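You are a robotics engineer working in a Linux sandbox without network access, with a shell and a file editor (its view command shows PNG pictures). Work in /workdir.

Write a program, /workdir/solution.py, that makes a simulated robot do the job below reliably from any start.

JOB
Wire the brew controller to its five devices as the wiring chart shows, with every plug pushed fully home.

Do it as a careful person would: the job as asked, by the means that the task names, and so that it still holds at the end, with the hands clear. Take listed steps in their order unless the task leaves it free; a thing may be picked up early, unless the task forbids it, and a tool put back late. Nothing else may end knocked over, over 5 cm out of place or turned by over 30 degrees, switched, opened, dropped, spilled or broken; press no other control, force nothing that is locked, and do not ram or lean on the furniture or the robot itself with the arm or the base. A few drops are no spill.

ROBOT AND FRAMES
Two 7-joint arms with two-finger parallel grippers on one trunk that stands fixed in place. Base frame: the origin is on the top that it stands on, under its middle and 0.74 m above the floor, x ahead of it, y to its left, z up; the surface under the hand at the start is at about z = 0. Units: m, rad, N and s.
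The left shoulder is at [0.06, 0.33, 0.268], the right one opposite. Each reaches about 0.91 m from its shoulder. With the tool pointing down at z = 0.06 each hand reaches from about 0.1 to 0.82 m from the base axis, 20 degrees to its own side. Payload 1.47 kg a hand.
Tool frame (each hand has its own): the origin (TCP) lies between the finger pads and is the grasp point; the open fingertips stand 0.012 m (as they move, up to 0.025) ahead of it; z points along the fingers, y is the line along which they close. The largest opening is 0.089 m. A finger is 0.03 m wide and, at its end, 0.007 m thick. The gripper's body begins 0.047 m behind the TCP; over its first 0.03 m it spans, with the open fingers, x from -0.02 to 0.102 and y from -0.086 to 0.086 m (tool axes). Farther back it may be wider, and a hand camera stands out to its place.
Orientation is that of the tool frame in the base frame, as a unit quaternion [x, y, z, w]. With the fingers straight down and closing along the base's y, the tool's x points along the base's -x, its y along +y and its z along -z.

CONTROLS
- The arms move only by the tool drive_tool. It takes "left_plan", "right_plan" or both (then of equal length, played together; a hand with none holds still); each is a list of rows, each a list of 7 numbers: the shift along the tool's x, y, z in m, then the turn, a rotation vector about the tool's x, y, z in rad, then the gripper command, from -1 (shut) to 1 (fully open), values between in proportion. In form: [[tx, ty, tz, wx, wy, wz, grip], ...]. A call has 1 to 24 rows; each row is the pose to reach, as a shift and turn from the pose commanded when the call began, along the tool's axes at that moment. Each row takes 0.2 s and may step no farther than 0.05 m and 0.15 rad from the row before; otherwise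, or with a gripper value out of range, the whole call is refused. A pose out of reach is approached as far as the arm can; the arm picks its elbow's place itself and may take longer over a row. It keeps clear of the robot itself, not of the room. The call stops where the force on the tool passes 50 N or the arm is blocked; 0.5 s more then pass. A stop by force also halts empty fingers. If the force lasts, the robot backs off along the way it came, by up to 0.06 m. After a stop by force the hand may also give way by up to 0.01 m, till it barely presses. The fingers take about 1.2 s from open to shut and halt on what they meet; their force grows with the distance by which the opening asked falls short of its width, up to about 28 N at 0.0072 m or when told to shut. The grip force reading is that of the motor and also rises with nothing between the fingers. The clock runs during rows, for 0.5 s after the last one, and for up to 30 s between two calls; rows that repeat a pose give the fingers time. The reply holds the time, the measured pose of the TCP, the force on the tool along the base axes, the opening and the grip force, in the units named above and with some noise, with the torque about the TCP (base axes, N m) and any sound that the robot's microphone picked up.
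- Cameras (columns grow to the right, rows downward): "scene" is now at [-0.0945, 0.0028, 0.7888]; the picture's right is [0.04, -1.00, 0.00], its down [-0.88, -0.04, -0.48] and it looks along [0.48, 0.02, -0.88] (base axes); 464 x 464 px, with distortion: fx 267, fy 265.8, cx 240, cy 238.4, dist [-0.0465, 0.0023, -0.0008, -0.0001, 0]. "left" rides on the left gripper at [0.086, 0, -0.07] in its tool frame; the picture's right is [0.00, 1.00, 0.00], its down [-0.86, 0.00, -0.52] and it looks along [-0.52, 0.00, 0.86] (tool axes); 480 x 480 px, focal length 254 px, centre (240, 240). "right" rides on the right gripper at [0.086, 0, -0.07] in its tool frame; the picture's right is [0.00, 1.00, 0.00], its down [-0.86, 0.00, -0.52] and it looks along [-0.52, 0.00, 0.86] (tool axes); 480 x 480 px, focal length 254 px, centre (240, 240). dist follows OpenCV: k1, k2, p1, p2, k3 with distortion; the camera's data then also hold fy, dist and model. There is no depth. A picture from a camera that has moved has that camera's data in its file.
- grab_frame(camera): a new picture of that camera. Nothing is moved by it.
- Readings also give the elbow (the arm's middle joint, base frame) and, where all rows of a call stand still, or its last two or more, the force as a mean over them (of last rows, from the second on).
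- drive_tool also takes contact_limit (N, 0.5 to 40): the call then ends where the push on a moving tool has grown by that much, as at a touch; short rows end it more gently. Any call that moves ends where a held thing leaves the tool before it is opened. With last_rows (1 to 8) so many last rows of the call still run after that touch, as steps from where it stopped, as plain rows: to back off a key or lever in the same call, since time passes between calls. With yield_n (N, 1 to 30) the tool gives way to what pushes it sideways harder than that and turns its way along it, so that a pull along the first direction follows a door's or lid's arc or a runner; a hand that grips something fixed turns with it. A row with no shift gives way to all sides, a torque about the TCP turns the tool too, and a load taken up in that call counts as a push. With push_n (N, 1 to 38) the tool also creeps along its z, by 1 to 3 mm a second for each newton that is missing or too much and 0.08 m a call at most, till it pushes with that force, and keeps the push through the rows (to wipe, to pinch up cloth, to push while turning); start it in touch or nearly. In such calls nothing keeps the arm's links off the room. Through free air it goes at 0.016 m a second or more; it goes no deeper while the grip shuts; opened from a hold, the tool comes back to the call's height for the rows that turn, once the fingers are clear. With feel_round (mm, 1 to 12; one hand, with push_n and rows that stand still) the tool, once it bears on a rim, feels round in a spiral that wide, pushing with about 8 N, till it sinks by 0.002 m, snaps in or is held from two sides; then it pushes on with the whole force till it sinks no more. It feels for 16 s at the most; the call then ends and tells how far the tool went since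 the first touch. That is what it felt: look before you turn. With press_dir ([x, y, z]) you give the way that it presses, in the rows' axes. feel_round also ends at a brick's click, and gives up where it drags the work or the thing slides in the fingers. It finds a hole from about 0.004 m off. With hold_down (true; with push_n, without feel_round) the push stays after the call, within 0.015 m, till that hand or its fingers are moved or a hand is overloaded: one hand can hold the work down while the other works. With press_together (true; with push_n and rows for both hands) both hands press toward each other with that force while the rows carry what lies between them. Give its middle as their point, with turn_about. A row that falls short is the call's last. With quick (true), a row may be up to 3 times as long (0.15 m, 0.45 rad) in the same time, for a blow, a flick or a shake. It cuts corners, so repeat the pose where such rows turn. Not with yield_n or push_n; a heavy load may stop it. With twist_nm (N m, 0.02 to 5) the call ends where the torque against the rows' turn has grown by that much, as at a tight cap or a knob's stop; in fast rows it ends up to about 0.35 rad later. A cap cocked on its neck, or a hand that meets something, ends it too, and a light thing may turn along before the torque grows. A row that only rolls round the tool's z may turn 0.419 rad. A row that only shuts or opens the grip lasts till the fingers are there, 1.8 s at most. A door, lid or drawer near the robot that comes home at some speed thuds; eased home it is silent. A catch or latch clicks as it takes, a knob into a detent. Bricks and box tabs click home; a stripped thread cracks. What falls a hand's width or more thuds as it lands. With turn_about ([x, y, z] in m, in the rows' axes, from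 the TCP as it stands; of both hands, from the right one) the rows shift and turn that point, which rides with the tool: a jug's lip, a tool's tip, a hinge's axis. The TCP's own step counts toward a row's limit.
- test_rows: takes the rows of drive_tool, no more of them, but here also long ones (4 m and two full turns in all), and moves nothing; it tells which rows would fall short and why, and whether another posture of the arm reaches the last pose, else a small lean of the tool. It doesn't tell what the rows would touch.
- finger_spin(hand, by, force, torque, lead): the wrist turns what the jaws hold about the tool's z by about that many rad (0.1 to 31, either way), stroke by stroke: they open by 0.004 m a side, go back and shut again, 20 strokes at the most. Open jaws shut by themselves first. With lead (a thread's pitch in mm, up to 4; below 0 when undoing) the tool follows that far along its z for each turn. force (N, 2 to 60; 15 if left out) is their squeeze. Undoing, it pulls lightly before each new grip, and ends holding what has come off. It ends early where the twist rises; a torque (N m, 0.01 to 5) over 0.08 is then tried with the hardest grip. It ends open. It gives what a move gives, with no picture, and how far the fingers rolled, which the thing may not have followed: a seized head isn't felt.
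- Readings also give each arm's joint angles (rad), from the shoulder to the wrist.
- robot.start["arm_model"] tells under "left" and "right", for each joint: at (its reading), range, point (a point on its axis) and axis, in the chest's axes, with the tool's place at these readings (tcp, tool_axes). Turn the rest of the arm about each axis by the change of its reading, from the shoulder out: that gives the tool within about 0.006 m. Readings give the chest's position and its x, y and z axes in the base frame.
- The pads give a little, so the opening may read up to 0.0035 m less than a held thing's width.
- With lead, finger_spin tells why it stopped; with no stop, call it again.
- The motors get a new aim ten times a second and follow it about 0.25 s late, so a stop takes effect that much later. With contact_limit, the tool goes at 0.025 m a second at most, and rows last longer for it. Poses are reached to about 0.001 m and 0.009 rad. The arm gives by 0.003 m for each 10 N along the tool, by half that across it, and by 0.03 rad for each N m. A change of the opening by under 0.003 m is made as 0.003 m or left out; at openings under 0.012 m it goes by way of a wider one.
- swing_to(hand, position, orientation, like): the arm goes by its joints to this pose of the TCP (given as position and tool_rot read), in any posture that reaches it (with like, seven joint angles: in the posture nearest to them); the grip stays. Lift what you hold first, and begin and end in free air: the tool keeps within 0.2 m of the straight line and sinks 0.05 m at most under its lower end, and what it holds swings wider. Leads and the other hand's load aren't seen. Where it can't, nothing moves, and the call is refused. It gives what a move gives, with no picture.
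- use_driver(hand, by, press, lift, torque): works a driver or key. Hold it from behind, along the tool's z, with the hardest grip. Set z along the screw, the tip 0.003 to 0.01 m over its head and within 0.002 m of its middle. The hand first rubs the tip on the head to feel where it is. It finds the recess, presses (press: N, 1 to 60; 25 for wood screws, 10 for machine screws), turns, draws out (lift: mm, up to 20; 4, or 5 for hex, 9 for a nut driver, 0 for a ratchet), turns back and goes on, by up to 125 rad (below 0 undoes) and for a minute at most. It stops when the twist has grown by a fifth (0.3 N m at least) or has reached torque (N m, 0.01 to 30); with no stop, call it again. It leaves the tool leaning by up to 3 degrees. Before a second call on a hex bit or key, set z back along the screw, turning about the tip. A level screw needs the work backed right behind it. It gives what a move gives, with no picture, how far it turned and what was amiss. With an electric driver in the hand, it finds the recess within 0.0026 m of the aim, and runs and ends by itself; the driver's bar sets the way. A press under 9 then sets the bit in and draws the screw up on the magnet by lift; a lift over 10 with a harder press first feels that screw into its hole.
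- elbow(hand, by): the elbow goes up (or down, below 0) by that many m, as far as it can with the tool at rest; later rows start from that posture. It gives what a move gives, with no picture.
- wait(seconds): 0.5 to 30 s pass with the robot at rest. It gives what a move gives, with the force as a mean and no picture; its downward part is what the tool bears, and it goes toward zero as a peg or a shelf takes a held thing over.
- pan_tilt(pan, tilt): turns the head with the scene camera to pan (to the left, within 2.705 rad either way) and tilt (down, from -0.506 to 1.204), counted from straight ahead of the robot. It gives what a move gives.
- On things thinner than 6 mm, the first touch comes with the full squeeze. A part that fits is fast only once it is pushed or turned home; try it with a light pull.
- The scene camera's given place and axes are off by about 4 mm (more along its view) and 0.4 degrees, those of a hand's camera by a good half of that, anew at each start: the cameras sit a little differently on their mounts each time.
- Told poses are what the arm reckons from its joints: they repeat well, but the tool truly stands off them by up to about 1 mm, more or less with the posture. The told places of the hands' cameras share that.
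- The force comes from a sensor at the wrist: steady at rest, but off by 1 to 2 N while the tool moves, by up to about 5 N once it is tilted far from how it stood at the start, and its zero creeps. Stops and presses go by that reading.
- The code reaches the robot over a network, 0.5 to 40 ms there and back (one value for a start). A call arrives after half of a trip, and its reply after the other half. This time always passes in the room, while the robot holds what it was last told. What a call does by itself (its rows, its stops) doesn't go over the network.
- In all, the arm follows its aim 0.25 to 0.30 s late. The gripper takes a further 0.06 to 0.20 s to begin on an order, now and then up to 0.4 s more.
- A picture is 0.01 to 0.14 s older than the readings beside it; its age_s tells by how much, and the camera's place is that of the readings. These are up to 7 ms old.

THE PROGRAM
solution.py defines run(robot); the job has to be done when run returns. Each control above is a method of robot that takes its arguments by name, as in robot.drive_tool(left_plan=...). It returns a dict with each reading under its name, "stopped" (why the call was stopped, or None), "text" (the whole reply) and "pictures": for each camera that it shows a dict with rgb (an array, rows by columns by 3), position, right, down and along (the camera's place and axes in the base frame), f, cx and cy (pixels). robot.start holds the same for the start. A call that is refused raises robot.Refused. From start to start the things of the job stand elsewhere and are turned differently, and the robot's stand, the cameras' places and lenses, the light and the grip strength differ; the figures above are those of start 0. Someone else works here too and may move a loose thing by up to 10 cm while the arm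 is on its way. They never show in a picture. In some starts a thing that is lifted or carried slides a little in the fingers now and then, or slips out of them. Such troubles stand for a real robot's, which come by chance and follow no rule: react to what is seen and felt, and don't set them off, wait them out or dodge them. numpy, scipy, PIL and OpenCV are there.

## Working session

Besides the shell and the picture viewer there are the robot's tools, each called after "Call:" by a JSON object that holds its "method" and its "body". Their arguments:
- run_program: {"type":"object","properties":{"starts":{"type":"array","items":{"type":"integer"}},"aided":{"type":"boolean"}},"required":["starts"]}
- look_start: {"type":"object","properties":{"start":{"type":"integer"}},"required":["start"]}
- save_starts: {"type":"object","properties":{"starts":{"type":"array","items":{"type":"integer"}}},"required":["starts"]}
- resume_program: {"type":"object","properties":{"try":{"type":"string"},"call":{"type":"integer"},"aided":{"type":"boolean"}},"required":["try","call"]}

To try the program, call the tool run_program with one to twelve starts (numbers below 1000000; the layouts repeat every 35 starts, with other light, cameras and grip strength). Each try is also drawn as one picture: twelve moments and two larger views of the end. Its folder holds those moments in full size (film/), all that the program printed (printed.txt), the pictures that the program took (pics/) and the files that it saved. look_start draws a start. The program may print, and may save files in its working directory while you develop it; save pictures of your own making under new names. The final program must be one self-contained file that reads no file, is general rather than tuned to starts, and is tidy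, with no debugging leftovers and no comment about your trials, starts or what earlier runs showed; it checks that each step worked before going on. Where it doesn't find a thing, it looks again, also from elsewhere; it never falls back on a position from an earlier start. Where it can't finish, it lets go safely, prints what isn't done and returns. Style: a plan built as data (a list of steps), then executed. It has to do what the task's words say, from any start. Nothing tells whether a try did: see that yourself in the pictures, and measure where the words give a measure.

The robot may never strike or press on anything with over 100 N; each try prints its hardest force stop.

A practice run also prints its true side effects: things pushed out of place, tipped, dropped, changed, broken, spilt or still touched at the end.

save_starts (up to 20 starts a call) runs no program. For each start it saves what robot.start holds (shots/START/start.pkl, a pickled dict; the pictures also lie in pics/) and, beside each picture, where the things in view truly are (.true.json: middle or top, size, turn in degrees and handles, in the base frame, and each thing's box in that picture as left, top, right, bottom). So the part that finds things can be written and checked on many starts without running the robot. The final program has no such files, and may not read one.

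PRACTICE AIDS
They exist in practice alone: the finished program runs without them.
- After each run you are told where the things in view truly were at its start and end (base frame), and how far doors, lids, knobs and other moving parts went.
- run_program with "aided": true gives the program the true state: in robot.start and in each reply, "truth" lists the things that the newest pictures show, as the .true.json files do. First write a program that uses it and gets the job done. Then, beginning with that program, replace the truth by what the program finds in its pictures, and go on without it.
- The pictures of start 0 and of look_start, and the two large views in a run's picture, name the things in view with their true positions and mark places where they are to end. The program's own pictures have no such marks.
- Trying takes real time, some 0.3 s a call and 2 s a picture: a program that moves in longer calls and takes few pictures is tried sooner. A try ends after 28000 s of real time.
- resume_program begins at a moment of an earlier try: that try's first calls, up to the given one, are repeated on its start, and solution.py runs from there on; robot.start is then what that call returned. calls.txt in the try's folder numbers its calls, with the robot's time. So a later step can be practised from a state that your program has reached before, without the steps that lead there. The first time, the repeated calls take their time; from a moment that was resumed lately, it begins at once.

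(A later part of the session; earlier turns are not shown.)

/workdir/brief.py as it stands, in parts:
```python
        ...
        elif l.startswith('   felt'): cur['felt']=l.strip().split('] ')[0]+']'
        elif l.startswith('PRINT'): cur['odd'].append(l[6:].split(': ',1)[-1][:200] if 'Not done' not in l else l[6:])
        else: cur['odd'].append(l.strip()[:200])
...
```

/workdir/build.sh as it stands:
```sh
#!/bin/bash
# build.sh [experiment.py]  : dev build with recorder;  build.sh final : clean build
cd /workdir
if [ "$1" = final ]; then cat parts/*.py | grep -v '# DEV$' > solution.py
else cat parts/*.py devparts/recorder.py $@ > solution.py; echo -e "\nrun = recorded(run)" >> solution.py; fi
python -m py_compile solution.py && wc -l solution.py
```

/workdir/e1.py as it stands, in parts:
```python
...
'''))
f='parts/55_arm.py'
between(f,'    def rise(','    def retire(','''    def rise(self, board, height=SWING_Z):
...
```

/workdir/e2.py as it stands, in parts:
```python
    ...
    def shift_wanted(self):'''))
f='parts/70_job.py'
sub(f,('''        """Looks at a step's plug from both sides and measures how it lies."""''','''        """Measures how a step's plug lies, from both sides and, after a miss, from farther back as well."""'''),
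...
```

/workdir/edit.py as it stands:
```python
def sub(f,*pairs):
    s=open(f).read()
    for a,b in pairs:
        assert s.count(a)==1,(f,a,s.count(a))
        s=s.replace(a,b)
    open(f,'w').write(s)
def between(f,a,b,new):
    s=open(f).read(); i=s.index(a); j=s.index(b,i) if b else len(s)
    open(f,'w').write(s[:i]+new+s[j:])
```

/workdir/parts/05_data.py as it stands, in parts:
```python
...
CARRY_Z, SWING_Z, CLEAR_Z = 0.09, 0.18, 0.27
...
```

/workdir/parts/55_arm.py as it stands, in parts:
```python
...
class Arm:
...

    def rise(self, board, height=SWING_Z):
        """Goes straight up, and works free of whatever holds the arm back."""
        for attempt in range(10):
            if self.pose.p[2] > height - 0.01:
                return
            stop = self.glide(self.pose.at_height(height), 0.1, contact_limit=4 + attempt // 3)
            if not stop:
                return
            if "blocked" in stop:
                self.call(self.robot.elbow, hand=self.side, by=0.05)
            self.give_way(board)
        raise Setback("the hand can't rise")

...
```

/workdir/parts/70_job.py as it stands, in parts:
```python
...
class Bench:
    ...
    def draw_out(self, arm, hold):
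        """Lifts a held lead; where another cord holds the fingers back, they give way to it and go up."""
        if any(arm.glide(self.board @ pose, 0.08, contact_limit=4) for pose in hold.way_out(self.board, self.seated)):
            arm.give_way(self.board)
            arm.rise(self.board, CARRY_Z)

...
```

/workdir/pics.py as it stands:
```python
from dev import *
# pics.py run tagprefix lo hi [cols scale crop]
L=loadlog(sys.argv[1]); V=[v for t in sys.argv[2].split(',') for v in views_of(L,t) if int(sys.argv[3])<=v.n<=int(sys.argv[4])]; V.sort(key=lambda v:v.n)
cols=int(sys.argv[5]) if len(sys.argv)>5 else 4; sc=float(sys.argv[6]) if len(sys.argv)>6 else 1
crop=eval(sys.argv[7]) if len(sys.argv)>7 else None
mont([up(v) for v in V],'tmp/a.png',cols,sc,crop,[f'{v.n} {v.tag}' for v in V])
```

Call:
{"method": "resume_program", "body": {"try": "023_start17", "call": 577, "aided": true}}

```text
start 17: the program ran to its end; ended at 1649 s after 390 calls; force stops 0; side effects: none; picture: runs/024_start17/film.png
truly, at the start (base frame, m): red lead middle [0.146, 0.165, 0.003]; red plug middle [0.274, 0.201, 0.007], turned -89.0 degrees; red plug middle [0.275, 0.133, 0.007], turned -89.0 degrees; black lead middle [0.195, 0.037, 0.003]; black plug middle [0.322, 0.074, 0.007], turned -88.0 degrees; black plug middle [0.324, 0.006, 0.007], turned -88.0 degrees; blue lead middle [0.282, -0.088, 0.004]; blue plug middle [0.405, -0.039, 0.007], turned -84.0 degrees; blue plug middle [0.418, -0.106, 0.007], turned -84.0 degrees; white lead middle [0.264, -0.115, 0.005]; white plug middle [0.404, -0.152, 0.007], turned -114.0 degrees; white plug middle [0.347, -0.204, 0.007], turned -115.0 degrees; yellow lead middle [0.284, -0.311, 0.003];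 yellow plug middle [0.419, -0.32, 0.007], turned -108.0 degrees; yellow plug middle [0.397, -0.385, 0.007], turned -108.0 degrees; airlock bell middle [0.395, 0.335, 0.019], turned -90.0 degrees
truly, at the end (base frame, m): red lead middle [0.326, 0.072, 0.021]; red plug middle [0.452, 0.128, 0.042], turned -90.0 degrees; red plug middle [0.452, 0.024, 0.042], turned -90.0 degrees; black lead middle [0.34, 0.114, 0.02]; black plug middle [0.452, 0.24, 0.042], turned -90.0 degrees; black plug middle [0.452, -0.013, 0.042], turned -90.0 degrees; blue lead middle [0.371, -0.178, 0.03]; blue plug middle [0.454, -0.087, 0.042], turned -90.0 degrees; blue plug middle [0.454, -0.351, 0.042], turned -91.0 degrees; white lead middle [0.345, -0.123, 0.022]; white plug middle [0.452, -0.202, 0.042], turned -90.0 degrees; white plug middle [0.451, -0.124, 0.042], turned -90.0 degrees; yellow lead middle [0.353, -0.182, 0.026]; yellow plug middle [0.454, -0.05, 0.042], turned -88.0 degrees; yellow plug middle [0.454, -0.282, 0.042], turned -90.0 degrees; stick thermometer middle [0.405, 0.55, 0.067], turned -90.0 degrees
The white plug for controller FAN needs another try: the fingers don't hold the lead as they should.
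The yellow plug for controller TEMP needs another try: stopped in row 3 (right hand): the force on the tool changed by as much as was asked; the commanded pose now lies on the row's line, as far along as the tool got.
All ten plugs are home.
```

```bash
cd /workdir && cut -c1-200 runs/024_start17/dev.txt; python pics.py runs/024_start17 side,close 0 400 6 0.65
```

```text
== 11 white controller FAN [-0.019, -0.1584] 0.92  unseen []
  choose 18 right cost 11.01 mess 1.55 cord 0.062 z 0.001     to [-0.142, -0.166]
  seen white 0.88 tilt 90 err [2.3, 0.5, -0.5] -1
  choose 25 right cost 4.71 mess 0.00 cord 0.222 z 0.001     to [-0.253, -0.082]
  seen white 0.83 tilt 90 err [1.5, 0.3, -0.5] -1
  choose 31 right cost 4.46 mess 0.00 cord 0.222 z 0.001     to [-0.255, -0.082]
  gap 0.0 [-0.0, 0.0003, 0.0026]
PRINT The white plug for controller FAN needs another try: the fingers don't hold the lead as they should.
== 57 white controller FAN [-0.013, -0.159] 0.9  unseen []
  choose 69 right cost 5.81 mess 0.20 cord 0.206 z 0.001     to [-0.248, -0.083]
  seen white 0.89 tilt 90 err [2.1, 1.4, -0.5] 0
  choose 75 right cost 4.91 mess 0.09 cord 0.206 z 0.001     to [-0.248, -0.083]
  gap 0.0036 [0.0007, -0.0003, -0.0003]
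SEATED 85 ['HEATER', 'controller HEAT', 'BATTERY', 'controller POWER', 'TEMP', 'controller pH', 'pH']
== 102 white controller FAN [-0.1263, -0.2385] -0.89  unseen []
  choose 116 right cost 3.97 mess 0.00 cord 0.118 z 0.001     to [-0.24, -0.092]
  seen white 0.78 tilt 90 err [0.9, -1.3, -0.5] -1
  choose 123 right cost 3.82 mess 0.00 cord 0.118 z 0.001    pitch -0.00 to [-0.24, -0.093]
  gap 0.0029 [-0.0001, 0.0001, -0.0]
SEATED 133 ['HEATER', 'controller HEAT', 'BATTERY', 'controller POWER', 'TEMP', 'controller pH', 'pH']
== 144 white controller FAN [-0.1407, -0.2254] -0.8  unseen []
  choose 158 right cost 4.06 mess 0.66 grip -0.020 tight    to None
  seen white 0.78 tilt 90 err [1.4, -0.9, -0.5] 0
  choose 166 right cost 3.73 mess 0.64 grip -0.020 tight    to None
  gap 0.0168 [0.0002, 0.0003, 0.0033]
  snag 172 [-0.1613, -0.2047, 0.0315] [0.0001, -0.3, -0.4]
   touch [2.2, 0.8, 0.7] [0.0, -0.1, 0.1] [0.9, -0.4, 0.8] 
   felt [8.8, 1.3, 1.1] [-0.6, 2.0, 0.1] [-2.3, -0.2, 0.0] 
   pushed [10.6, 1.1, 1.1] [0.2, 0.1, 0.1] [-19.2, -0.1, 4.7] ['heard: snap']
SEATED 195 ['HEATER', 'controller HEAT', 'BATTERY', 'controller POWER', 'TEMP', 'controller pH', 'pH', 'controller FAN']
== 206 white FAN [-0.0706, -0.2296] -0.25  unseen []
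  choose 218 right cost 2.98 mess 0.38 grip -0.026 tight (0.0, 0.012, 0.013)  pitch -0.00 to None
  seen white 0.83 tilt 90 err [0.4, -0.8, -0.5] 0
  choose 226 right cost 2.72 mess 0.38 grip -0.026 tight (0.0, 0.012, 0.013)  pitch -0.00 to None
  gap 0.0168 [0.0002, -0.0003, 0.0016]
   touch [2.4, 0.3, 0.8] [-0.1, -0.1, 0.2] [0.1, -0.2, 0.5] 
   felt [5.1, 1.1, 0.7] [-0.8, 2.4, -3.0] [-5.7, -13.6, 0.6] 
   pushed [11.5, 1.5, 0.7] [-0.3, -0.0, 0.4] [-23.2, -2.5, 2.5] ['heard: snap']
SEATED 258 ['HEATER', 'controller HEAT', 'BATTERY', 'controller POWER', 'TEMP', 'controller pH', 'pH', 'controller FAN', 'FAN']
== 268 yellow controller TEMP [-0.0433, -0.2346] -0.06  unseen []
  choose 281 right cost 2.11 mess 0.15 grip -0.028 tight (0.0, 0.022, 0.013)  pitch -0.13 to None
  seen yellow 0.6 tilt 85 err [-1.9, -1.0, 0.7] 0
  choose 289 right cost 1.23 mess 0.10 grip -0.029  (0.0, 0.012, 0.013)  pitch -0.15 to None
  gap 0.0133 [0.0009, 0.0005, 0.001]
  snag 296 [-0.0711, -0.2275, 0.0303] [2.4999, 0.2006, 2.3]
  snag 298 [-0.0567, -0.226, 0.0539] [-1.0, -0.0003, -0.8]
  snag 300 [-0.0705, -0.2258, 0.0641] [-0.6002, 0.8998, -3.0]
  snag 302 [-0.0741, -0.2149, 0.0703] [3.6003, -1.1991, -3.3]
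  snag 304 [-0.0707, -0.2185, 0.0739] [-0.5001, 0.3999, -2.3]
  snag 306 [-0.0711, -0.2169, 0.0762] [3.9002, -0.799, -5.5]
  snag 308 [-0.06, -0.2193, 0.081] [-0.1001, 0.5, -3.7]
PRINT The yellow plug for controller TEMP needs another try: stopped in row 3 (right hand): the force on the tool changed by as much as was asked; the commanded pose now lies on the row's line, as far
== 325 yellow controller TEMP [-0.0347, -0.2168] -0.35  unseen []
  choose 341 right cost 1.64 mess 0.00 grip -0.045  (0.0, 0.012, 0.013)  pitch -0.13 to None
  seen yellow 0.7 tilt 84 err [-2.0, -0.3, -0.4] 1
  choose 349 right cost 1.40 mess 0.01 grip -0.045  (0.0, 0.012, 0.013)  pitch -0.13 to None
  gap 0.0072 [-0.0004, -0.0005, -0.0004]
   touch [4.8, -0.1, -0.1] [-0.3, -0.2, -0.0] [2.6, 0.2, -0.6] 
   felt [12.9, 0.6, 1.8] [0.8, 1.1, 0.2] [-0.4, -0.9, 0.7] ['heard: snap']
   pushed [14.4, 0.6, 1.0] [0.0, 0.3, -0.2] [-18.4, -2.6, 5.4] ['heard: snap']
SEATED 378 ['HEATER', 'controller HEAT', 'BATTERY', 'controller POWER', 'controller TEMP', 'TEMP', 'controller pH', 'pH', 'controller FAN', 'FAN']
seat 389 ('HEATER', -0.0005, 0.85) ('controller HEAT', -0.0005, 0.87) ('BATTERY', 0.0005, 0.74) ('controller POWER', -0.0015, 0.45) ('controller TEMP', -0.0015, 0.75) ('TEMP', -0.0005, 0.75) ('control
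PRINT All ten plugs are home.
```

View /workdir/tmp/a.png

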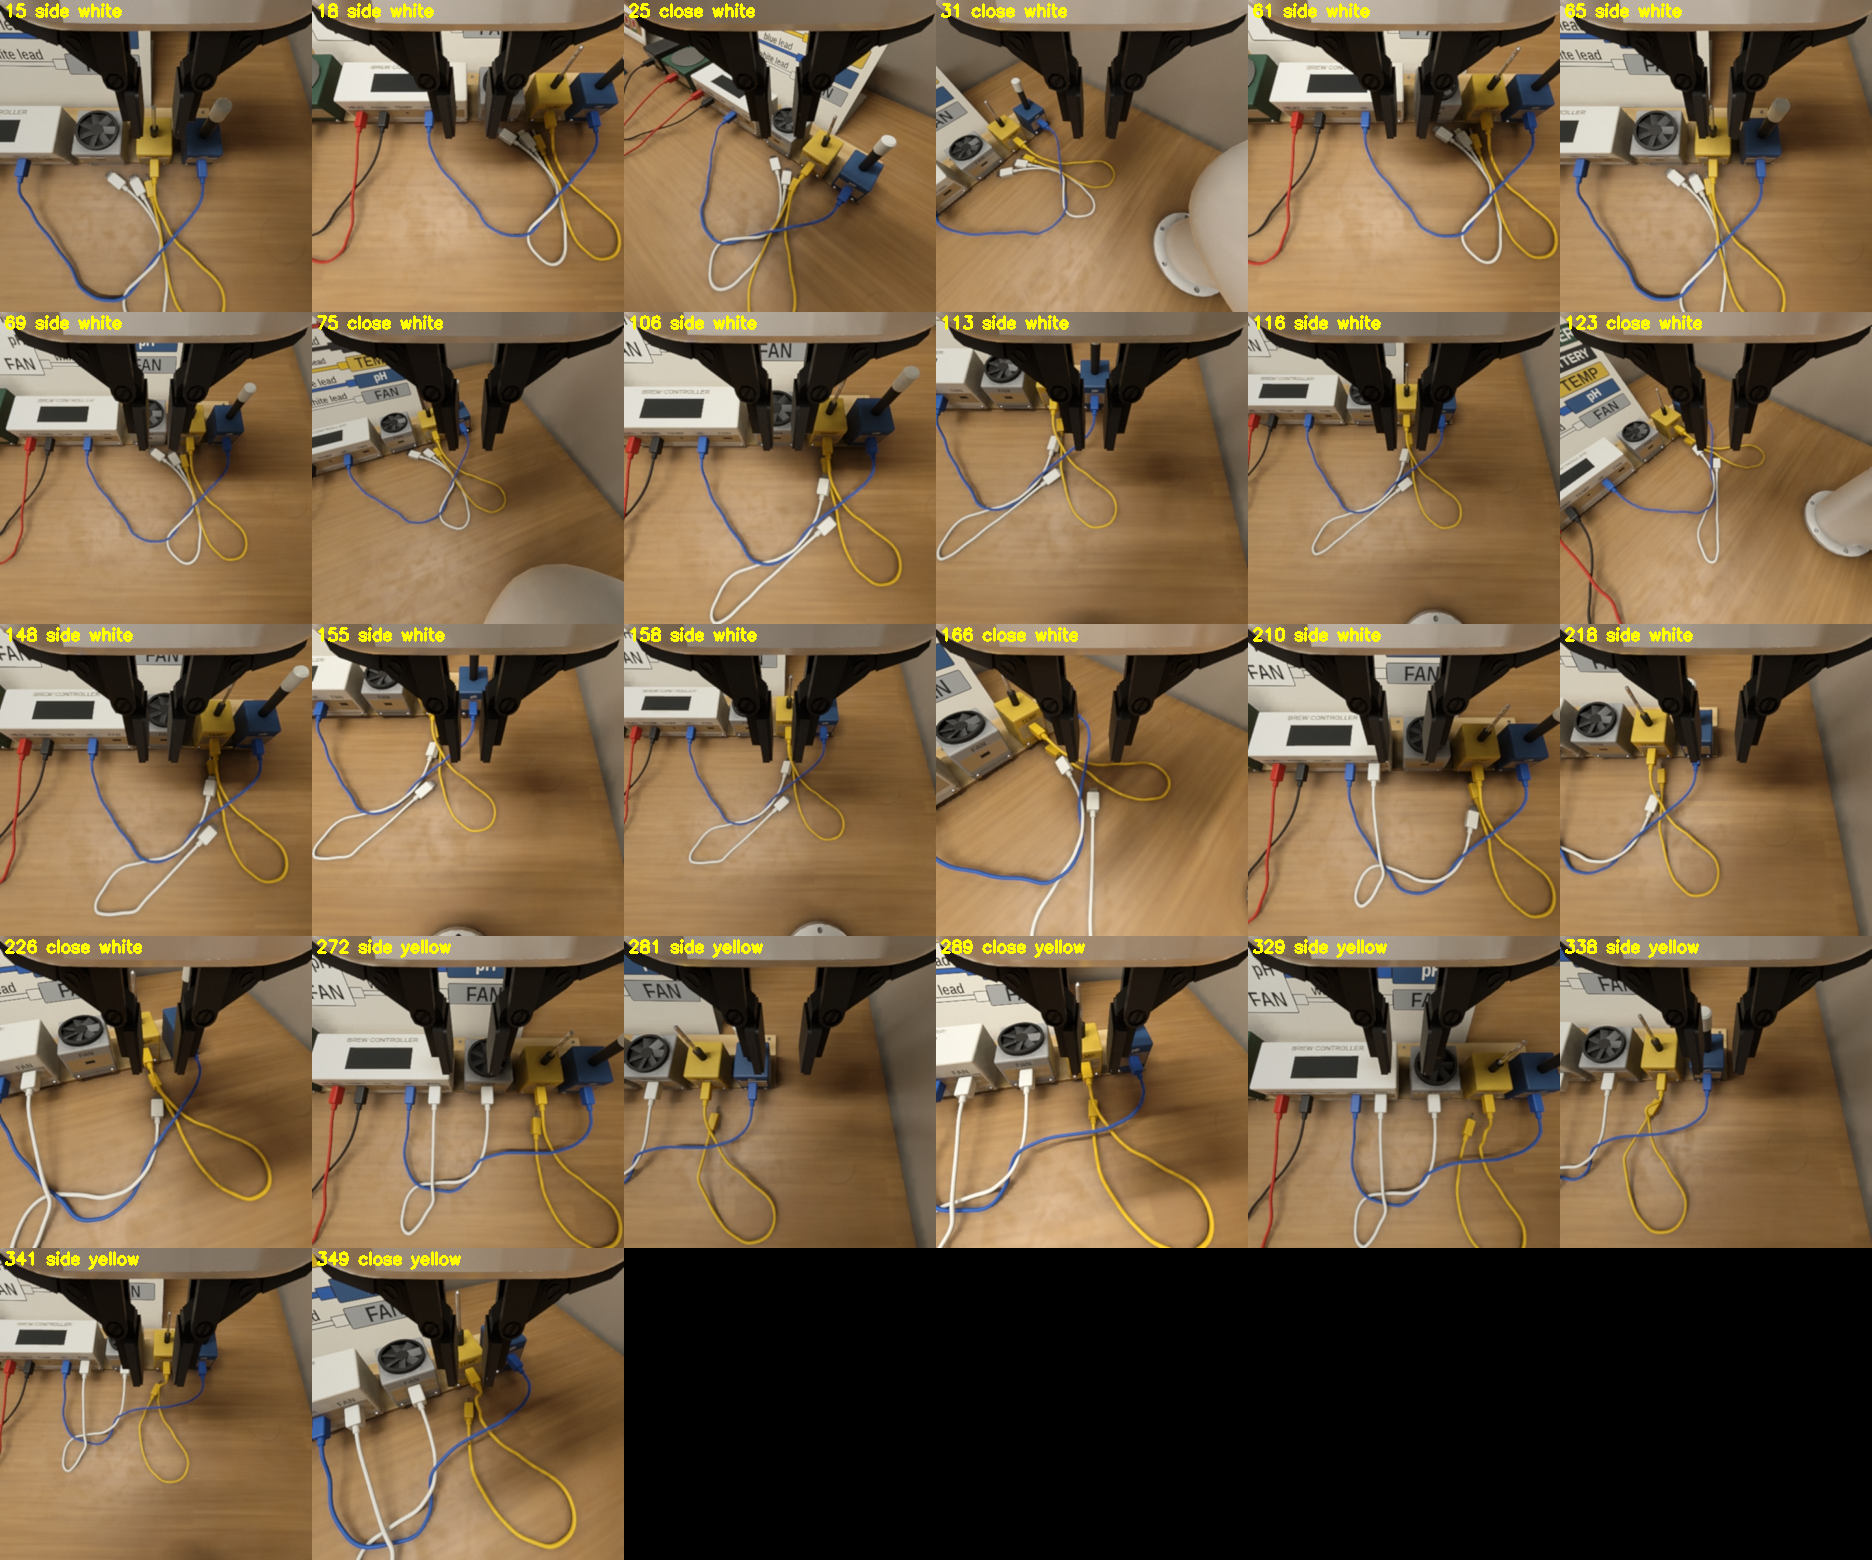

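```bash
cd /workdir && cat > e3.py <<'E'
from edit import *
sub('parts/55_arm.py',('def rise(self, board, height=SWING_Z):','def rise(self, board, height=SWING_Z, attempts=10):'),('for attempt in range(10):','for attempt in range(attempts):'))
sub('parts/70_job.py',('arm.rise(self.board, CARRY_Z)','arm.rise(self.board, CARRY_Z, attempts=3)'))
sub('brief.py',("if not 'x': pass","") if False else ("l[6:].split(': ',1)[-1][:200]","l[6:].split(': ',1)[-1][:60]"))
E
python e3.py && ./build.sh
```

```text
1555 solution.py
```

Call:
{"method": "run_program", "body": {"starts": [0,1,2,3,4,8,12,13,17], "aided": true}}

```text
start 0: the program ran to its end; ended at 1057 s after 625 calls; force stops 0; side effects: none; picture: runs/025_start0/film.png
truly, at the start (base frame, m): red lead middle [0.263, 0.216, 0.003]; red plug middle [0.388, 0.271, 0.007], turned -79.0 degrees; red plug middle [0.391, 0.205, 0.007], turned -80.0 degrees; black lead middle [0.279, 0.141, 0.004]; black plug middle [0.403, 0.142, 0.007], turned -105.0 degrees; black plug middle [0.404, 0.079, 0.007], turned -105.0 degrees; blue lead middle [0.296, 0.038, 0.003]; blue plug middle [0.431, 0.027, 0.007], turned -109.0 degrees; blue plug middle [0.409, -0.037, 0.007], turned -109.0 degrees; white lead middle [0.261, -0.125, 0.003]; white plug middle [0.391, -0.095, 0.007], turned -92.0 degrees; white plug middle [0.388, -0.163, 0.007], turned -92.0 degrees; yellow lead middle [0.175, -0.219, 0.003]; yellow plug middle [0.309, -0.208, 0.007], turned -100.0 degrees; yellow plug middle [0.298, -0.275, 0.007], turned -100.0 degrees; airlock bell middle [0.395, 0.385, 0.019], turned -90.0 degrees
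truly, at the end (base frame, m): red lead middle [0.365, 0.184, 0.025]; red plug middle [0.452, 0.178, 0.042], turned -90.0 degrees; red plug middle [0.451, 0.075, 0.042], turned -93.0 degrees; black lead middle [0.352, 0.157, 0.024]; black plug middle [0.452, 0.29, 0.042], turned -90.0 degrees; black plug middle [0.451, 0.037, 0.042], turned -91.0 degrees; blue lead middle [0.343, -0.159, 0.023]; blue plug middle [0.454, -0.037, 0.042], turned -90.0 degrees; blue plug middle [0.454, -0.302, 0.042], turned -91.0 degrees; white lead middle [0.327, -0.122, 0.017]; white plug middle [0.451, -0.074, 0.042], turned -90.0 degrees; white plug middle [0.451, -0.152, 0.042], turned -90.0 degrees; yellow lead middle [0.338, -0.124, 0.024]; yellow plug middle [0.454, 0.0, 0.042], turned -89.0 degrees; yellow plug middle [0.454, -0.232, 0.042], turned -90.0 degrees; airlock bell middle [0.395, 0.385, 0.019], turned -90.0 degrees
All ten plugs are home.

start 1: the program ran to its end; ended at 1140 s after 649 calls; force stops 0; side effects: none; picture: runs/025_start1/film.png
truly, at the start (base frame, m): red lead middle [0.321, 0.371, 0.003]; red plug middle [0.453, 0.389, 0.007], turned -97.0 degrees; red plug middle [0.445, 0.321, 0.007], turned -97.0 degrees; black lead middle [0.348, 0.117, 0.004]; black plug middle [0.444, 0.212, 0.007], turned -62.0 degrees; black plug middle [0.475, 0.151, 0.007], turned -61.0 degrees; blue lead middle [0.335, 0.083, 0.005]; blue plug middle [0.472, 0.075, 0.007], turned -109.0 degrees; blue plug middle [0.447, 0.013, 0.007], turned -103.0 degrees; white lead middle [0.277, -0.03, 0.003]; white plug middle [0.41, -0.032, 0.007], turned -106.0 degrees; white plug middle [0.391, -0.098, 0.007], turned -106.0 degrees; yellow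 lead middle [0.235, -0.116, 0.003]; yellow plug middle [0.366, -0.146, 0.007], turned -117.0 degrees; yellow plug middle [0.335, -0.207, 0.007], turned -117.0 degrees; airlock bell middle [0.355, 0.435, 0.019], turned -90.0 degrees
truly, at the end (base frame, m): red lead middle [0.394, 0.145, 0.022]; red plug middle [0.501, 0.228, 0.042], turned -89.0 degrees; red plug middle [0.502, 0.124, 0.042], turned -90.0 degrees; black lead middle [0.424, 0.166, 0.032]; black plug middle [0.502, 0.34, 0.042], turned -89.0 degrees; black plug middle [0.502, 0.087, 0.042], turned -90.0 degrees; blue lead middle [0.405, -0.09, 0.025]; blue plug middle [0.504, 0.014, 0.042], turned -91.0 degrees; blue plug middle [0.504, -0.252, 0.042], turned -91.0 degrees; white lead middle [0.377, -0.06, 0.016]; white plug middle [0.501, -0.024, 0.042], turned -90.0 degrees; white plug middle [0.501, -0.102, 0.042], turned -90.0 degrees; yellow lead middle [0.387, -0.068, 0.022]; yellow plug middle [0.504, 0.05, 0.042], turned -90.0 degrees; yellow plug middle [0.504, -0.182, 0.042], turned -90.0 degrees; airlock bell middle [0.355, 0.435, 0.019], turned -90.0 degrees
All ten plugs are home.

start 2: the program ran to its end; ended at 1241 s after 702 calls; force stops 0; side effects: none; picture: runs/025_start2/film.png
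truly, at the start (base frame, m): red lead middle [0.215, 0.213, 0.003]; red plug middle [0.347, 0.226, 0.007], turned -99.0 degrees; red plug middle [0.336, 0.159, 0.007], turned -99.0 degrees; black lead middle [0.229, -0.066, 0.004]; black plug middle [0.336, 0.019, 0.007], turned -63.0 degrees; black plug middle [0.355, -0.045, 0.007], turned -69.0 degrees; blue lead middle [0.346, 0.0, 0.003]; blue plug middle [0.472, 0.049, 0.007], turned -83.0 degrees; blue plug middle [0.48, -0.019, 0.007], turned -84.0 degrees; white lead middle [0.303, -0.126, 0.004]; white plug middle [0.425, -0.156, 0.007], turned -126.0 degrees; white plug middle [0.403, -0.221, 0.007], turned -119.0 degrees; yellow lead middle [0.339, -0.182, 0.003]; yellow plug middle [0.467, -0.225, 0.007], turned -123.0 degrees; yellow plug middle [0.43, -0.282, 0.007], turned -123.0 degrees; airlock bell middle [0.355, 0.335, 0.019], turned -90.0 degrees
truly, at the end (base frame, m): red lead middle [0.376, 0.072, 0.021]; red plug middle [0.502, 0.128, 0.042], turned -90.0 degrees; red plug middle [0.501, 0.024, 0.042], turned -90.0 degrees; black lead middle [0.39, 0.113, 0.02]; black plug middle [0.502, 0.24, 0.042], turned -90.0 degrees; black plug middle [0.502, -0.013, 0.042], turned -90.0 degrees; blue lead middle [0.431, -0.22, 0.035]; blue plug middle [0.504, -0.087, 0.042], turned -90.0 degrees; blue plug middle [0.504, -0.352, 0.042], turned -91.0 degrees; white lead middle [0.377, -0.16, 0.017]; white plug middle [0.501, -0.124, 0.042], turned -90.0 degrees; white plug middle [0.501, -0.202, 0.042], turned -90.0 degrees; yellow lead middle [0.389, -0.166, 0.021]; yellow plug middle [0.504, -0.05, 0.042], turned -90.0 degrees; yellow plug middle [0.504, -0.282, 0.042], turned -90.0 degrees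; stick thermometer middle [0.455, 0.55, 0.067], turned -90.0 degrees
All ten plugs are home.

start 3: the program ran to its end; ended at 977 s after 597 calls; force stops 0; side effects: none; picture: runs/025_start3/film.png
truly, at the start (base frame, m): red lead middle [0.297, 0.262, 0.005]; red plug middle [0.387, 0.359, 0.007], turned -53.0 degrees; red plug middle [0.421, 0.306, 0.007], turned -57.0 degrees; black lead middle [0.303, 0.259, 0.004]; black plug middle [0.443, 0.252, 0.007], turned -106.0 degrees; black plug middle [0.408, 0.189, 0.007], turned -105.0 degrees; blue lead middle [0.27, 0.131, 0.003]; blue plug middle [0.405, 0.146, 0.007], turned -98.0 degrees; blue plug middle [0.395, 0.078, 0.007], turned -98.0 degrees; white lead middle [0.202, 0.007, 0.003]; white plug middle [0.324, 0.061, 0.007], turned -81.0 degrees; white plug middle [0.334, -0.007, 0.007], turned -81.0 degrees; yellow lead middle [0.241, -0.284, 0.003]; yellow plug middle [0.333, -0.184, 0.007], turned -57.0 degrees; yellow plug middle [0.369, -0.241, 0.007], turned -57.0 degrees; airlock bell middle [0.395, 0.435, 0.019], turned -90.0 degrees
truly, at the end (base frame, m): red lead middle [0.327, 0.17, 0.019]; red plug middle [0.452, 0.228, 0.042], turned -90.0 degrees; red plug middle [0.452, 0.124, 0.042], turned -90.0 degrees; black lead middle [0.34, 0.213, 0.022]; black plug middle [0.451, 0.34, 0.042], turned -89.0 degrees; black plug middle [0.452, 0.087, 0.042], turned -90.0 degrees; blue lead middle [0.378, -0.119, 0.032]; blue plug middle [0.454, 0.013, 0.042], turned -89.0 degrees; blue plug middle [0.454, -0.252, 0.042], turned -90.0 degrees; white lead middle [0.326, -0.066, 0.017]; white plug middle [0.451, -0.024, 0.042], turned -90.0 degrees; white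 plug middle [0.451, -0.102, 0.042], turned -90.0 degrees; yellow lead middle [0.337, -0.068, 0.021]; yellow plug middle [0.454, 0.05, 0.042], turned -90.0 degrees; yellow plug middle [0.454, -0.182, 0.042], turned -90.0 degrees; airlock bell middle [0.395, 0.435, 0.019], turned -90.0 degrees
All ten plugs are home.

start 4: the program ran to its end; ended at 1588 s after 992 calls; force stops 0; side effects: none; picture: runs/025_start4/film.png
truly, at the start (base frame, m): red lead middle [0.262, 0.257, 0.003]; red plug middle [0.391, 0.287, 0.007], turned -92.0 degrees; red plug middle [0.389, 0.219, 0.007], turned -92.0 degrees; black lead middle [0.211, 0.136, 0.003]; black plug middle [0.337, 0.095, 0.007], turned -123.0 degrees; black plug middle [0.3, 0.038, 0.007], turned -123.0 degrees; blue lead middle [0.24, -0.012, 0.003]; blue plug middle [0.376, 0.024, 0.007], turned -101.0 degrees; blue plug middle [0.363, -0.043, 0.007], turned -101.0 degrees; white lead middle [0.271, -0.157, 0.007]; white plug middle [0.396, -0.119, 0.007], turned -90.0 degrees; white plug middle [0.396, -0.187, 0.007], turned -91.0 degrees; yellow lead middle [0.173, -0.185, 0.003]; yellow plug middle [0.307, -0.195, 0.007], turned -109.0 degrees; yellow plug middle [0.285, -0.259, 0.007], turned -109.0 degrees; wiring chart middle [0.626, 0.012, 0.133], turned -89.0 degrees
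truly, at the end (base frame, m): red lead middle [0.302, 0.11, 0.034]; red plug middle [0.402, 0.128, 0.042], turned -91.0 degrees; red plug middle [0.402, 0.025, 0.042], turned -92.0 degrees; black lead middle [0.296, 0.1, 0.02]; black plug middle [0.402, 0.24, 0.042], turned -90.0 degrees; black plug middle [0.401, -0.013, 0.041], turned -90.0 degrees; blue lead middle [0.329, -0.223, 0.026]; blue plug middle [0.404, -0.087, 0.042], turned -89.0 degrees; blue plug middle [0.404, -0.352, 0.042], turned -90.0 degrees; white lead middle [0.395, -0.16, 0.031]; white plug middle [0.402, -0.202, 0.042], turned -90.0 degrees; white plug middle [0.406, -0.13, 0.008], turned 0.0 degrees; yellow lead middle [0.288, -0.176, 0.017]; yellow plug middle [0.401, -0.05, 0.042], turned -89.0 degrees; yellow plug middle [0.404, -0.282, 0.042], turned -90.0 degrees; stick thermometer middle [0.355, 0.55, 0.067], turned -90.0 degrees
The white plug for controller FAN needs another try: the fingers don't hold the lead as they should.
The white plug for controller FAN needs another try: the fingers don't hold the lead as they should.
The white plug for controller FAN needs another try: the fingers don't hold the lead as they should.
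The white plug for controller FAN needs another try: the fingers don't hold the lead as they should.
The white plug for controller FAN needs another try: the fingers don't hold the lead as they should.
The white plug for controller FAN needs another try: the fingers don't hold the lead as they should.
The white plug for controller FAN needs another try: the fingers don't hold the lead as they should.
The white plug for controller FAN needs another try: the fingers don't hold the lead as they should.
The white plug for controller FAN needs another try: the fingers don't hold the lead as they should.
The white plug for controller FAN needs another try: the fingers don't hold the lead as they should.
The white plug for controller FAN needs another try: the fingers don't hold the lead as they should.
The white plug for controller FAN needs another try: the fingers don't hold the lead as they should.
Not done: the white lead is not fully home in controller FAN.

start 8: the program ran to its end; ended at 1614 s after 1112 calls; force stops 0; side effects: none; picture: runs/025_start8/film.png
truly, at the start (base frame, m): red lead middle [0.252, 0.285, 0.003]; red plug middle [0.364, 0.357, 0.007], turned -72.0 degrees; red plug middle [0.385, 0.292, 0.007], turned -72.0 degrees; black lead middle [0.293, 0.096, 0.003]; black plug middle [0.38, 0.197, 0.007], turned -56.0 degrees; black plug middle [0.418, 0.14, 0.007], turned -56.0 degrees; blue lead middle [0.35, -0.078, 0.003]; blue plug middle [0.44, 0.023, 0.007], turned -57.0 degrees; blue plug middle [0.478, -0.034, 0.007], turned -57.0 degrees; white lead middle [0.225, 0.0, 0.003]; white plug middle [0.36, 0.016, 0.007], turned -92.0 degrees; white plug middle [0.346, -0.019, 0.007], turned -89.0 degrees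; yellow lead middle [0.227, -0.12, 0.004]; yellow plug middle [0.359, -0.153, 0.007], turned -118.0 degrees; yellow plug middle [0.325, -0.211, 0.007], turned -120.0 degrees; wiring chart middle [0.731, 0.05, 0.133], turned -90.0 degrees
truly, at the end (base frame, m): red lead middle [0.347, 0.209, 0.012]; red plug middle [0.502, 0.228, 0.042], turned -90.0 degrees; red plug middle [0.381, 0.302, 0.007], turned -48.0 degrees; black lead middle [0.39, 0.211, 0.019]; black plug middle [0.501, 0.34, 0.041], turned -90.0 degrees; black plug middle [0.502, 0.087, 0.042], turned -90.0 degrees; blue lead middle [0.395, -0.102, 0.021]; blue plug middle [0.504, 0.013, 0.042], turned -90.0 degrees; blue plug middle [0.504, -0.252, 0.042], turned -91.0 degrees; white lead middle [0.395, -0.011, 0.02]; white plug middle [0.501, -0.024, 0.042], turned -91.0 degrees; white plug middle [0.501, -0.102, 0.042], turned -91.0 degrees; yellow lead middle [0.388, -0.073, 0.021]; yellow plug middle [0.504, 0.05, 0.042], turned -89.0 degrees; yellow plug middle [0.504, -0.182, 0.042], turned -90.0 degrees; airlock bell middle [0.355, 0.435, 0.019], turned -90.0 degrees
The red plug for controller HEAT needs another try: the pictures disagree on where to take the lead.
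The red plug for controller HEAT needs another try: the pictures disagree on where to take the lead.
The red plug for controller HEAT needs another try: the pictures disagree on where to take the lead.
The red plug for controller HEAT needs another try: the pictures disagree on where to take the lead.
The red plug for controller HEAT needs another try: the pictures disagree on where to take the lead.
The red plug for controller HEAT needs another try: the pictures disagree on where to take the lead.
The red plug for controller HEAT needs another try: the pictures disagree on where to take the lead.
The red plug for controller HEAT needs another try: the pictures disagree on where to take the lead.
The red plug for controller HEAT needs another try: the pictures disagree on where to take the lead.
The red plug for controller HEAT needs another try: the pictures disagree on where to take the lead.
The red plug for controller HEAT needs another try: the pictures disagree on where to take the lead.
The red plug for controller HEAT needs another try: the pictures disagree on where to take the lead.
Not done: the red lead is not in controller HEAT.

start 12: the program ran to its end; ended at 1058 s after 663 calls; force stops 0; side effects: none; picture: runs/025_start12/film.png
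truly, at the start (base frame, m): red lead middle [0.29, 0.157, 0.003]; red plug middle [0.416, 0.199, 0.007], turned -87.0 degrees; red plug middle [0.421, 0.131, 0.007], turned -87.0 degrees; black lead middle [0.273, 0.127, 0.003]; black plug middle [0.401, 0.164, 0.007], turned -89.0 degrees; black plug middle [0.402, 0.096, 0.007], turned -89.0 degrees; blue lead middle [0.29, -0.005, 0.003]; blue plug middle [0.41, 0.057, 0.007], turned -77.0 degrees; blue plug middle [0.426, -0.009, 0.007], turned -77.0 degrees; white lead middle [0.173, -0.009, 0.004]; white plug middle [0.308, -0.022, 0.009], turned -109.0 degrees; white plug middle [0.28, -0.078, 0.007], turned -107.0 degrees; yellow lead middle [0.19, -0.234, 0.003]; yellow plug middle [0.324, -0.237, 0.007], turned -106.0 degrees; yellow plug middle [0.306, -0.302, 0.007], turned -106.0 degrees; wiring chart middle [0.676, -0.006, 0.133], turned -91.0 degrees
truly, at the end (base frame, m): red lead middle [0.327, 0.118, 0.019]; red plug middle [0.452, 0.178, 0.042], turned -90.0 degrees; red plug middle [0.452, 0.074, 0.042], turned -90.0 degrees; black lead middle [0.339, 0.164, 0.022]; black plug middle [0.451, 0.29, 0.041], turned -89.0 degrees; black plug middle [0.452, 0.037, 0.042], turned -90.0 degrees; blue lead middle [0.342, -0.165, 0.021]; blue plug middle [0.454, -0.037, 0.042], turned -90.0 degrees; blue plug middle [0.454, -0.302, 0.042], turned -91.0 degrees; white lead middle [0.327, -0.123, 0.018]; white plug middle [0.451, -0.073, 0.042], turned -92.0 degrees; white plug middle [0.451, -0.152, 0.042], turned -90.0 degrees; yellow lead middle [0.336, -0.116, 0.023]; yellow plug middle [0.454, 0.0, 0.042], turned -90.0 degrees; yellow plug middle [0.454, -0.232, 0.042], turned -90.0 degrees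; airlock bell middle [0.395, 0.385, 0.019], turned -90.0 degrees
The black plug for controller POWER needs another try: the plug is not where it was seen.
The white plug for FAN needs another try: the plug doesn't go home.
All ten plugs are home.

start 13: the program ran to its end; ended at 1233 s after 751 calls; force stops 0; side effects: none; picture: runs/025_start13/film.png
truly, at the start (base frame, m): red lead middle [0.184, 0.188, 0.003]; red plug middle [0.3, 0.253, 0.007], turned -76.0 degrees; red plug middle [0.317, 0.187, 0.007], turned -76.0 degrees; black lead middle [0.254, 0.099, 0.004]; black plug middle [0.38, 0.139, 0.007], turned -86.0 degrees; black plug middle [0.385, 0.071, 0.007], turned -88.0 degrees; blue lead middle [0.282, 0.031, 0.003]; blue plug middle [0.413, 0.0, 0.007], turned -111.0 degrees; blue plug middle [0.383, -0.059, 0.007], turned -118.0 degrees; white lead middle [0.298, -0.116, 0.004]; white plug middle [0.432, -0.122, 0.007], turned -108.0 degrees; white plug middle [0.41, -0.186, 0.007], turned -108.0 degrees; yellow lead middle [0.17, -0.113, 0.003]; yellow plug middle [0.302, -0.142, 0.007], turned -117.0 degrees; yellow plug middle [0.271, -0.203, 0.007], turned -117.0 degrees; wiring chart middle [0.673, -0.002, 0.133], turned -91.0 degrees
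truly, at the end (base frame, m): red lead middle [0.326, 0.123, 0.02]; red plug middle [0.451, 0.178, 0.042], turned -90.0 degrees; red plug middle [0.452, 0.074, 0.042], turned -90.0 degrees; black lead middle [0.34, 0.163, 0.019]; black plug middle [0.451, 0.29, 0.042], turned -90.0 degrees; black plug middle [0.452, 0.037, 0.042], turned -90.0 degrees; blue lead middle [0.343, -0.155, 0.022]; blue plug middle [0.454, -0.037, 0.042], turned -89.0 degrees; blue plug middle [0.454, -0.302, 0.042], turned -91.0 degrees; white lead middle [0.326, -0.119, 0.024]; white plug middle [0.45, -0.073, 0.043], turned -90.0 degrees; white plug middle [0.451, -0.152, 0.042], turned -90.0 degrees; yellow lead middle [0.338, -0.123, 0.027]; yellow plug middle [0.454, 0.0, 0.042], turned -90.0 degrees; yellow plug middle [0.454, -0.232, 0.042], turned -90.0 degrees; airlock bell middle [0.395, 0.385, 0.019], turned -90.0 degrees
The yellow plug for controller TEMP needs another try: the pictures disagree on where to take the lead.
The white plug for controller FAN needs another try: the plug is no longer where it was seen.
The white plug for controller FAN needs another try: the plug is no longer where it was seen.
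The white plug for controller FAN needs another try: the plug is no longer where it was seen.
All ten plugs are home.

start 17: the program ran to its end; ended at 1207 s after 725 calls; force stops 0; side effects: none; picture: runs/025_start17/film.png
truly, at the start (base frame, m): red lead middle [0.146, 0.165, 0.003]; red plug middle [0.274, 0.201, 0.007], turned -89.0 degrees; red plug middle [0.275, 0.133, 0.007], turned -89.0 degrees; black lead middle [0.195, 0.037, 0.003]; black plug middle [0.322, 0.074, 0.007], turned -88.0 degrees; black plug middle [0.324, 0.006, 0.007], turned -88.0 degrees; blue lead middle [0.282, -0.088, 0.004]; blue plug middle [0.405, -0.039, 0.007], turned -84.0 degrees; blue plug middle [0.418, -0.106, 0.007], turned -84.0 degrees; white lead middle [0.264, -0.115, 0.005]; white plug middle [0.404, -0.152, 0.007], turned -114.0 degrees; white plug middle [0.347, -0.204, 0.007], turned -115.0 degrees; yellow lead middle [0.284, -0.311, 0.003]; yellow plug middle [0.419, -0.32, 0.007], turned -108.0 degrees; yellow plug middle [0.397, -0.385, 0.007], turned -108.0 degrees; airlock bell middle [0.395, 0.335, 0.019], turned -90.0 degrees
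truly, at the end (base frame, m): red lead middle [0.326, 0.072, 0.021]; red plug middle [0.452, 0.128, 0.042], turned -90.0 degrees; red plug middle [0.452, 0.024, 0.042], turned -90.0 degrees; black lead middle [0.34, 0.114, 0.019]; black plug middle [0.452, 0.24, 0.042], turned -90.0 degrees; black plug middle [0.451, -0.013, 0.041], turned -91.0 degrees; blue lead middle [0.341, -0.213, 0.022]; blue plug middle [0.454, -0.087, 0.042], turned -90.0 degrees; blue plug middle [0.454, -0.352, 0.042], turned -91.0 degrees; white lead middle [0.33, -0.141, 0.016]; white plug middle [0.451, -0.124, 0.042], turned -90.0 degrees; white plug middle [0.451, -0.201, 0.042], turned -93.0 degrees; yellow lead middle [0.341, -0.179, 0.023]; yellow plug middle [0.454, -0.05, 0.042], turned -90.0 degrees; yellow plug middle [0.454, -0.282, 0.042], turned -90.0 degrees; stick thermometer middle [0.405, 0.55, 0.067], turned -90.0 degrees
The yellow plug for controller TEMP needs another try: the pictures disagree on where to take the lead.
The yellow plug for controller TEMP needs another try: the pictures disagree on where to take the lead.
All ten plugs are home.
```

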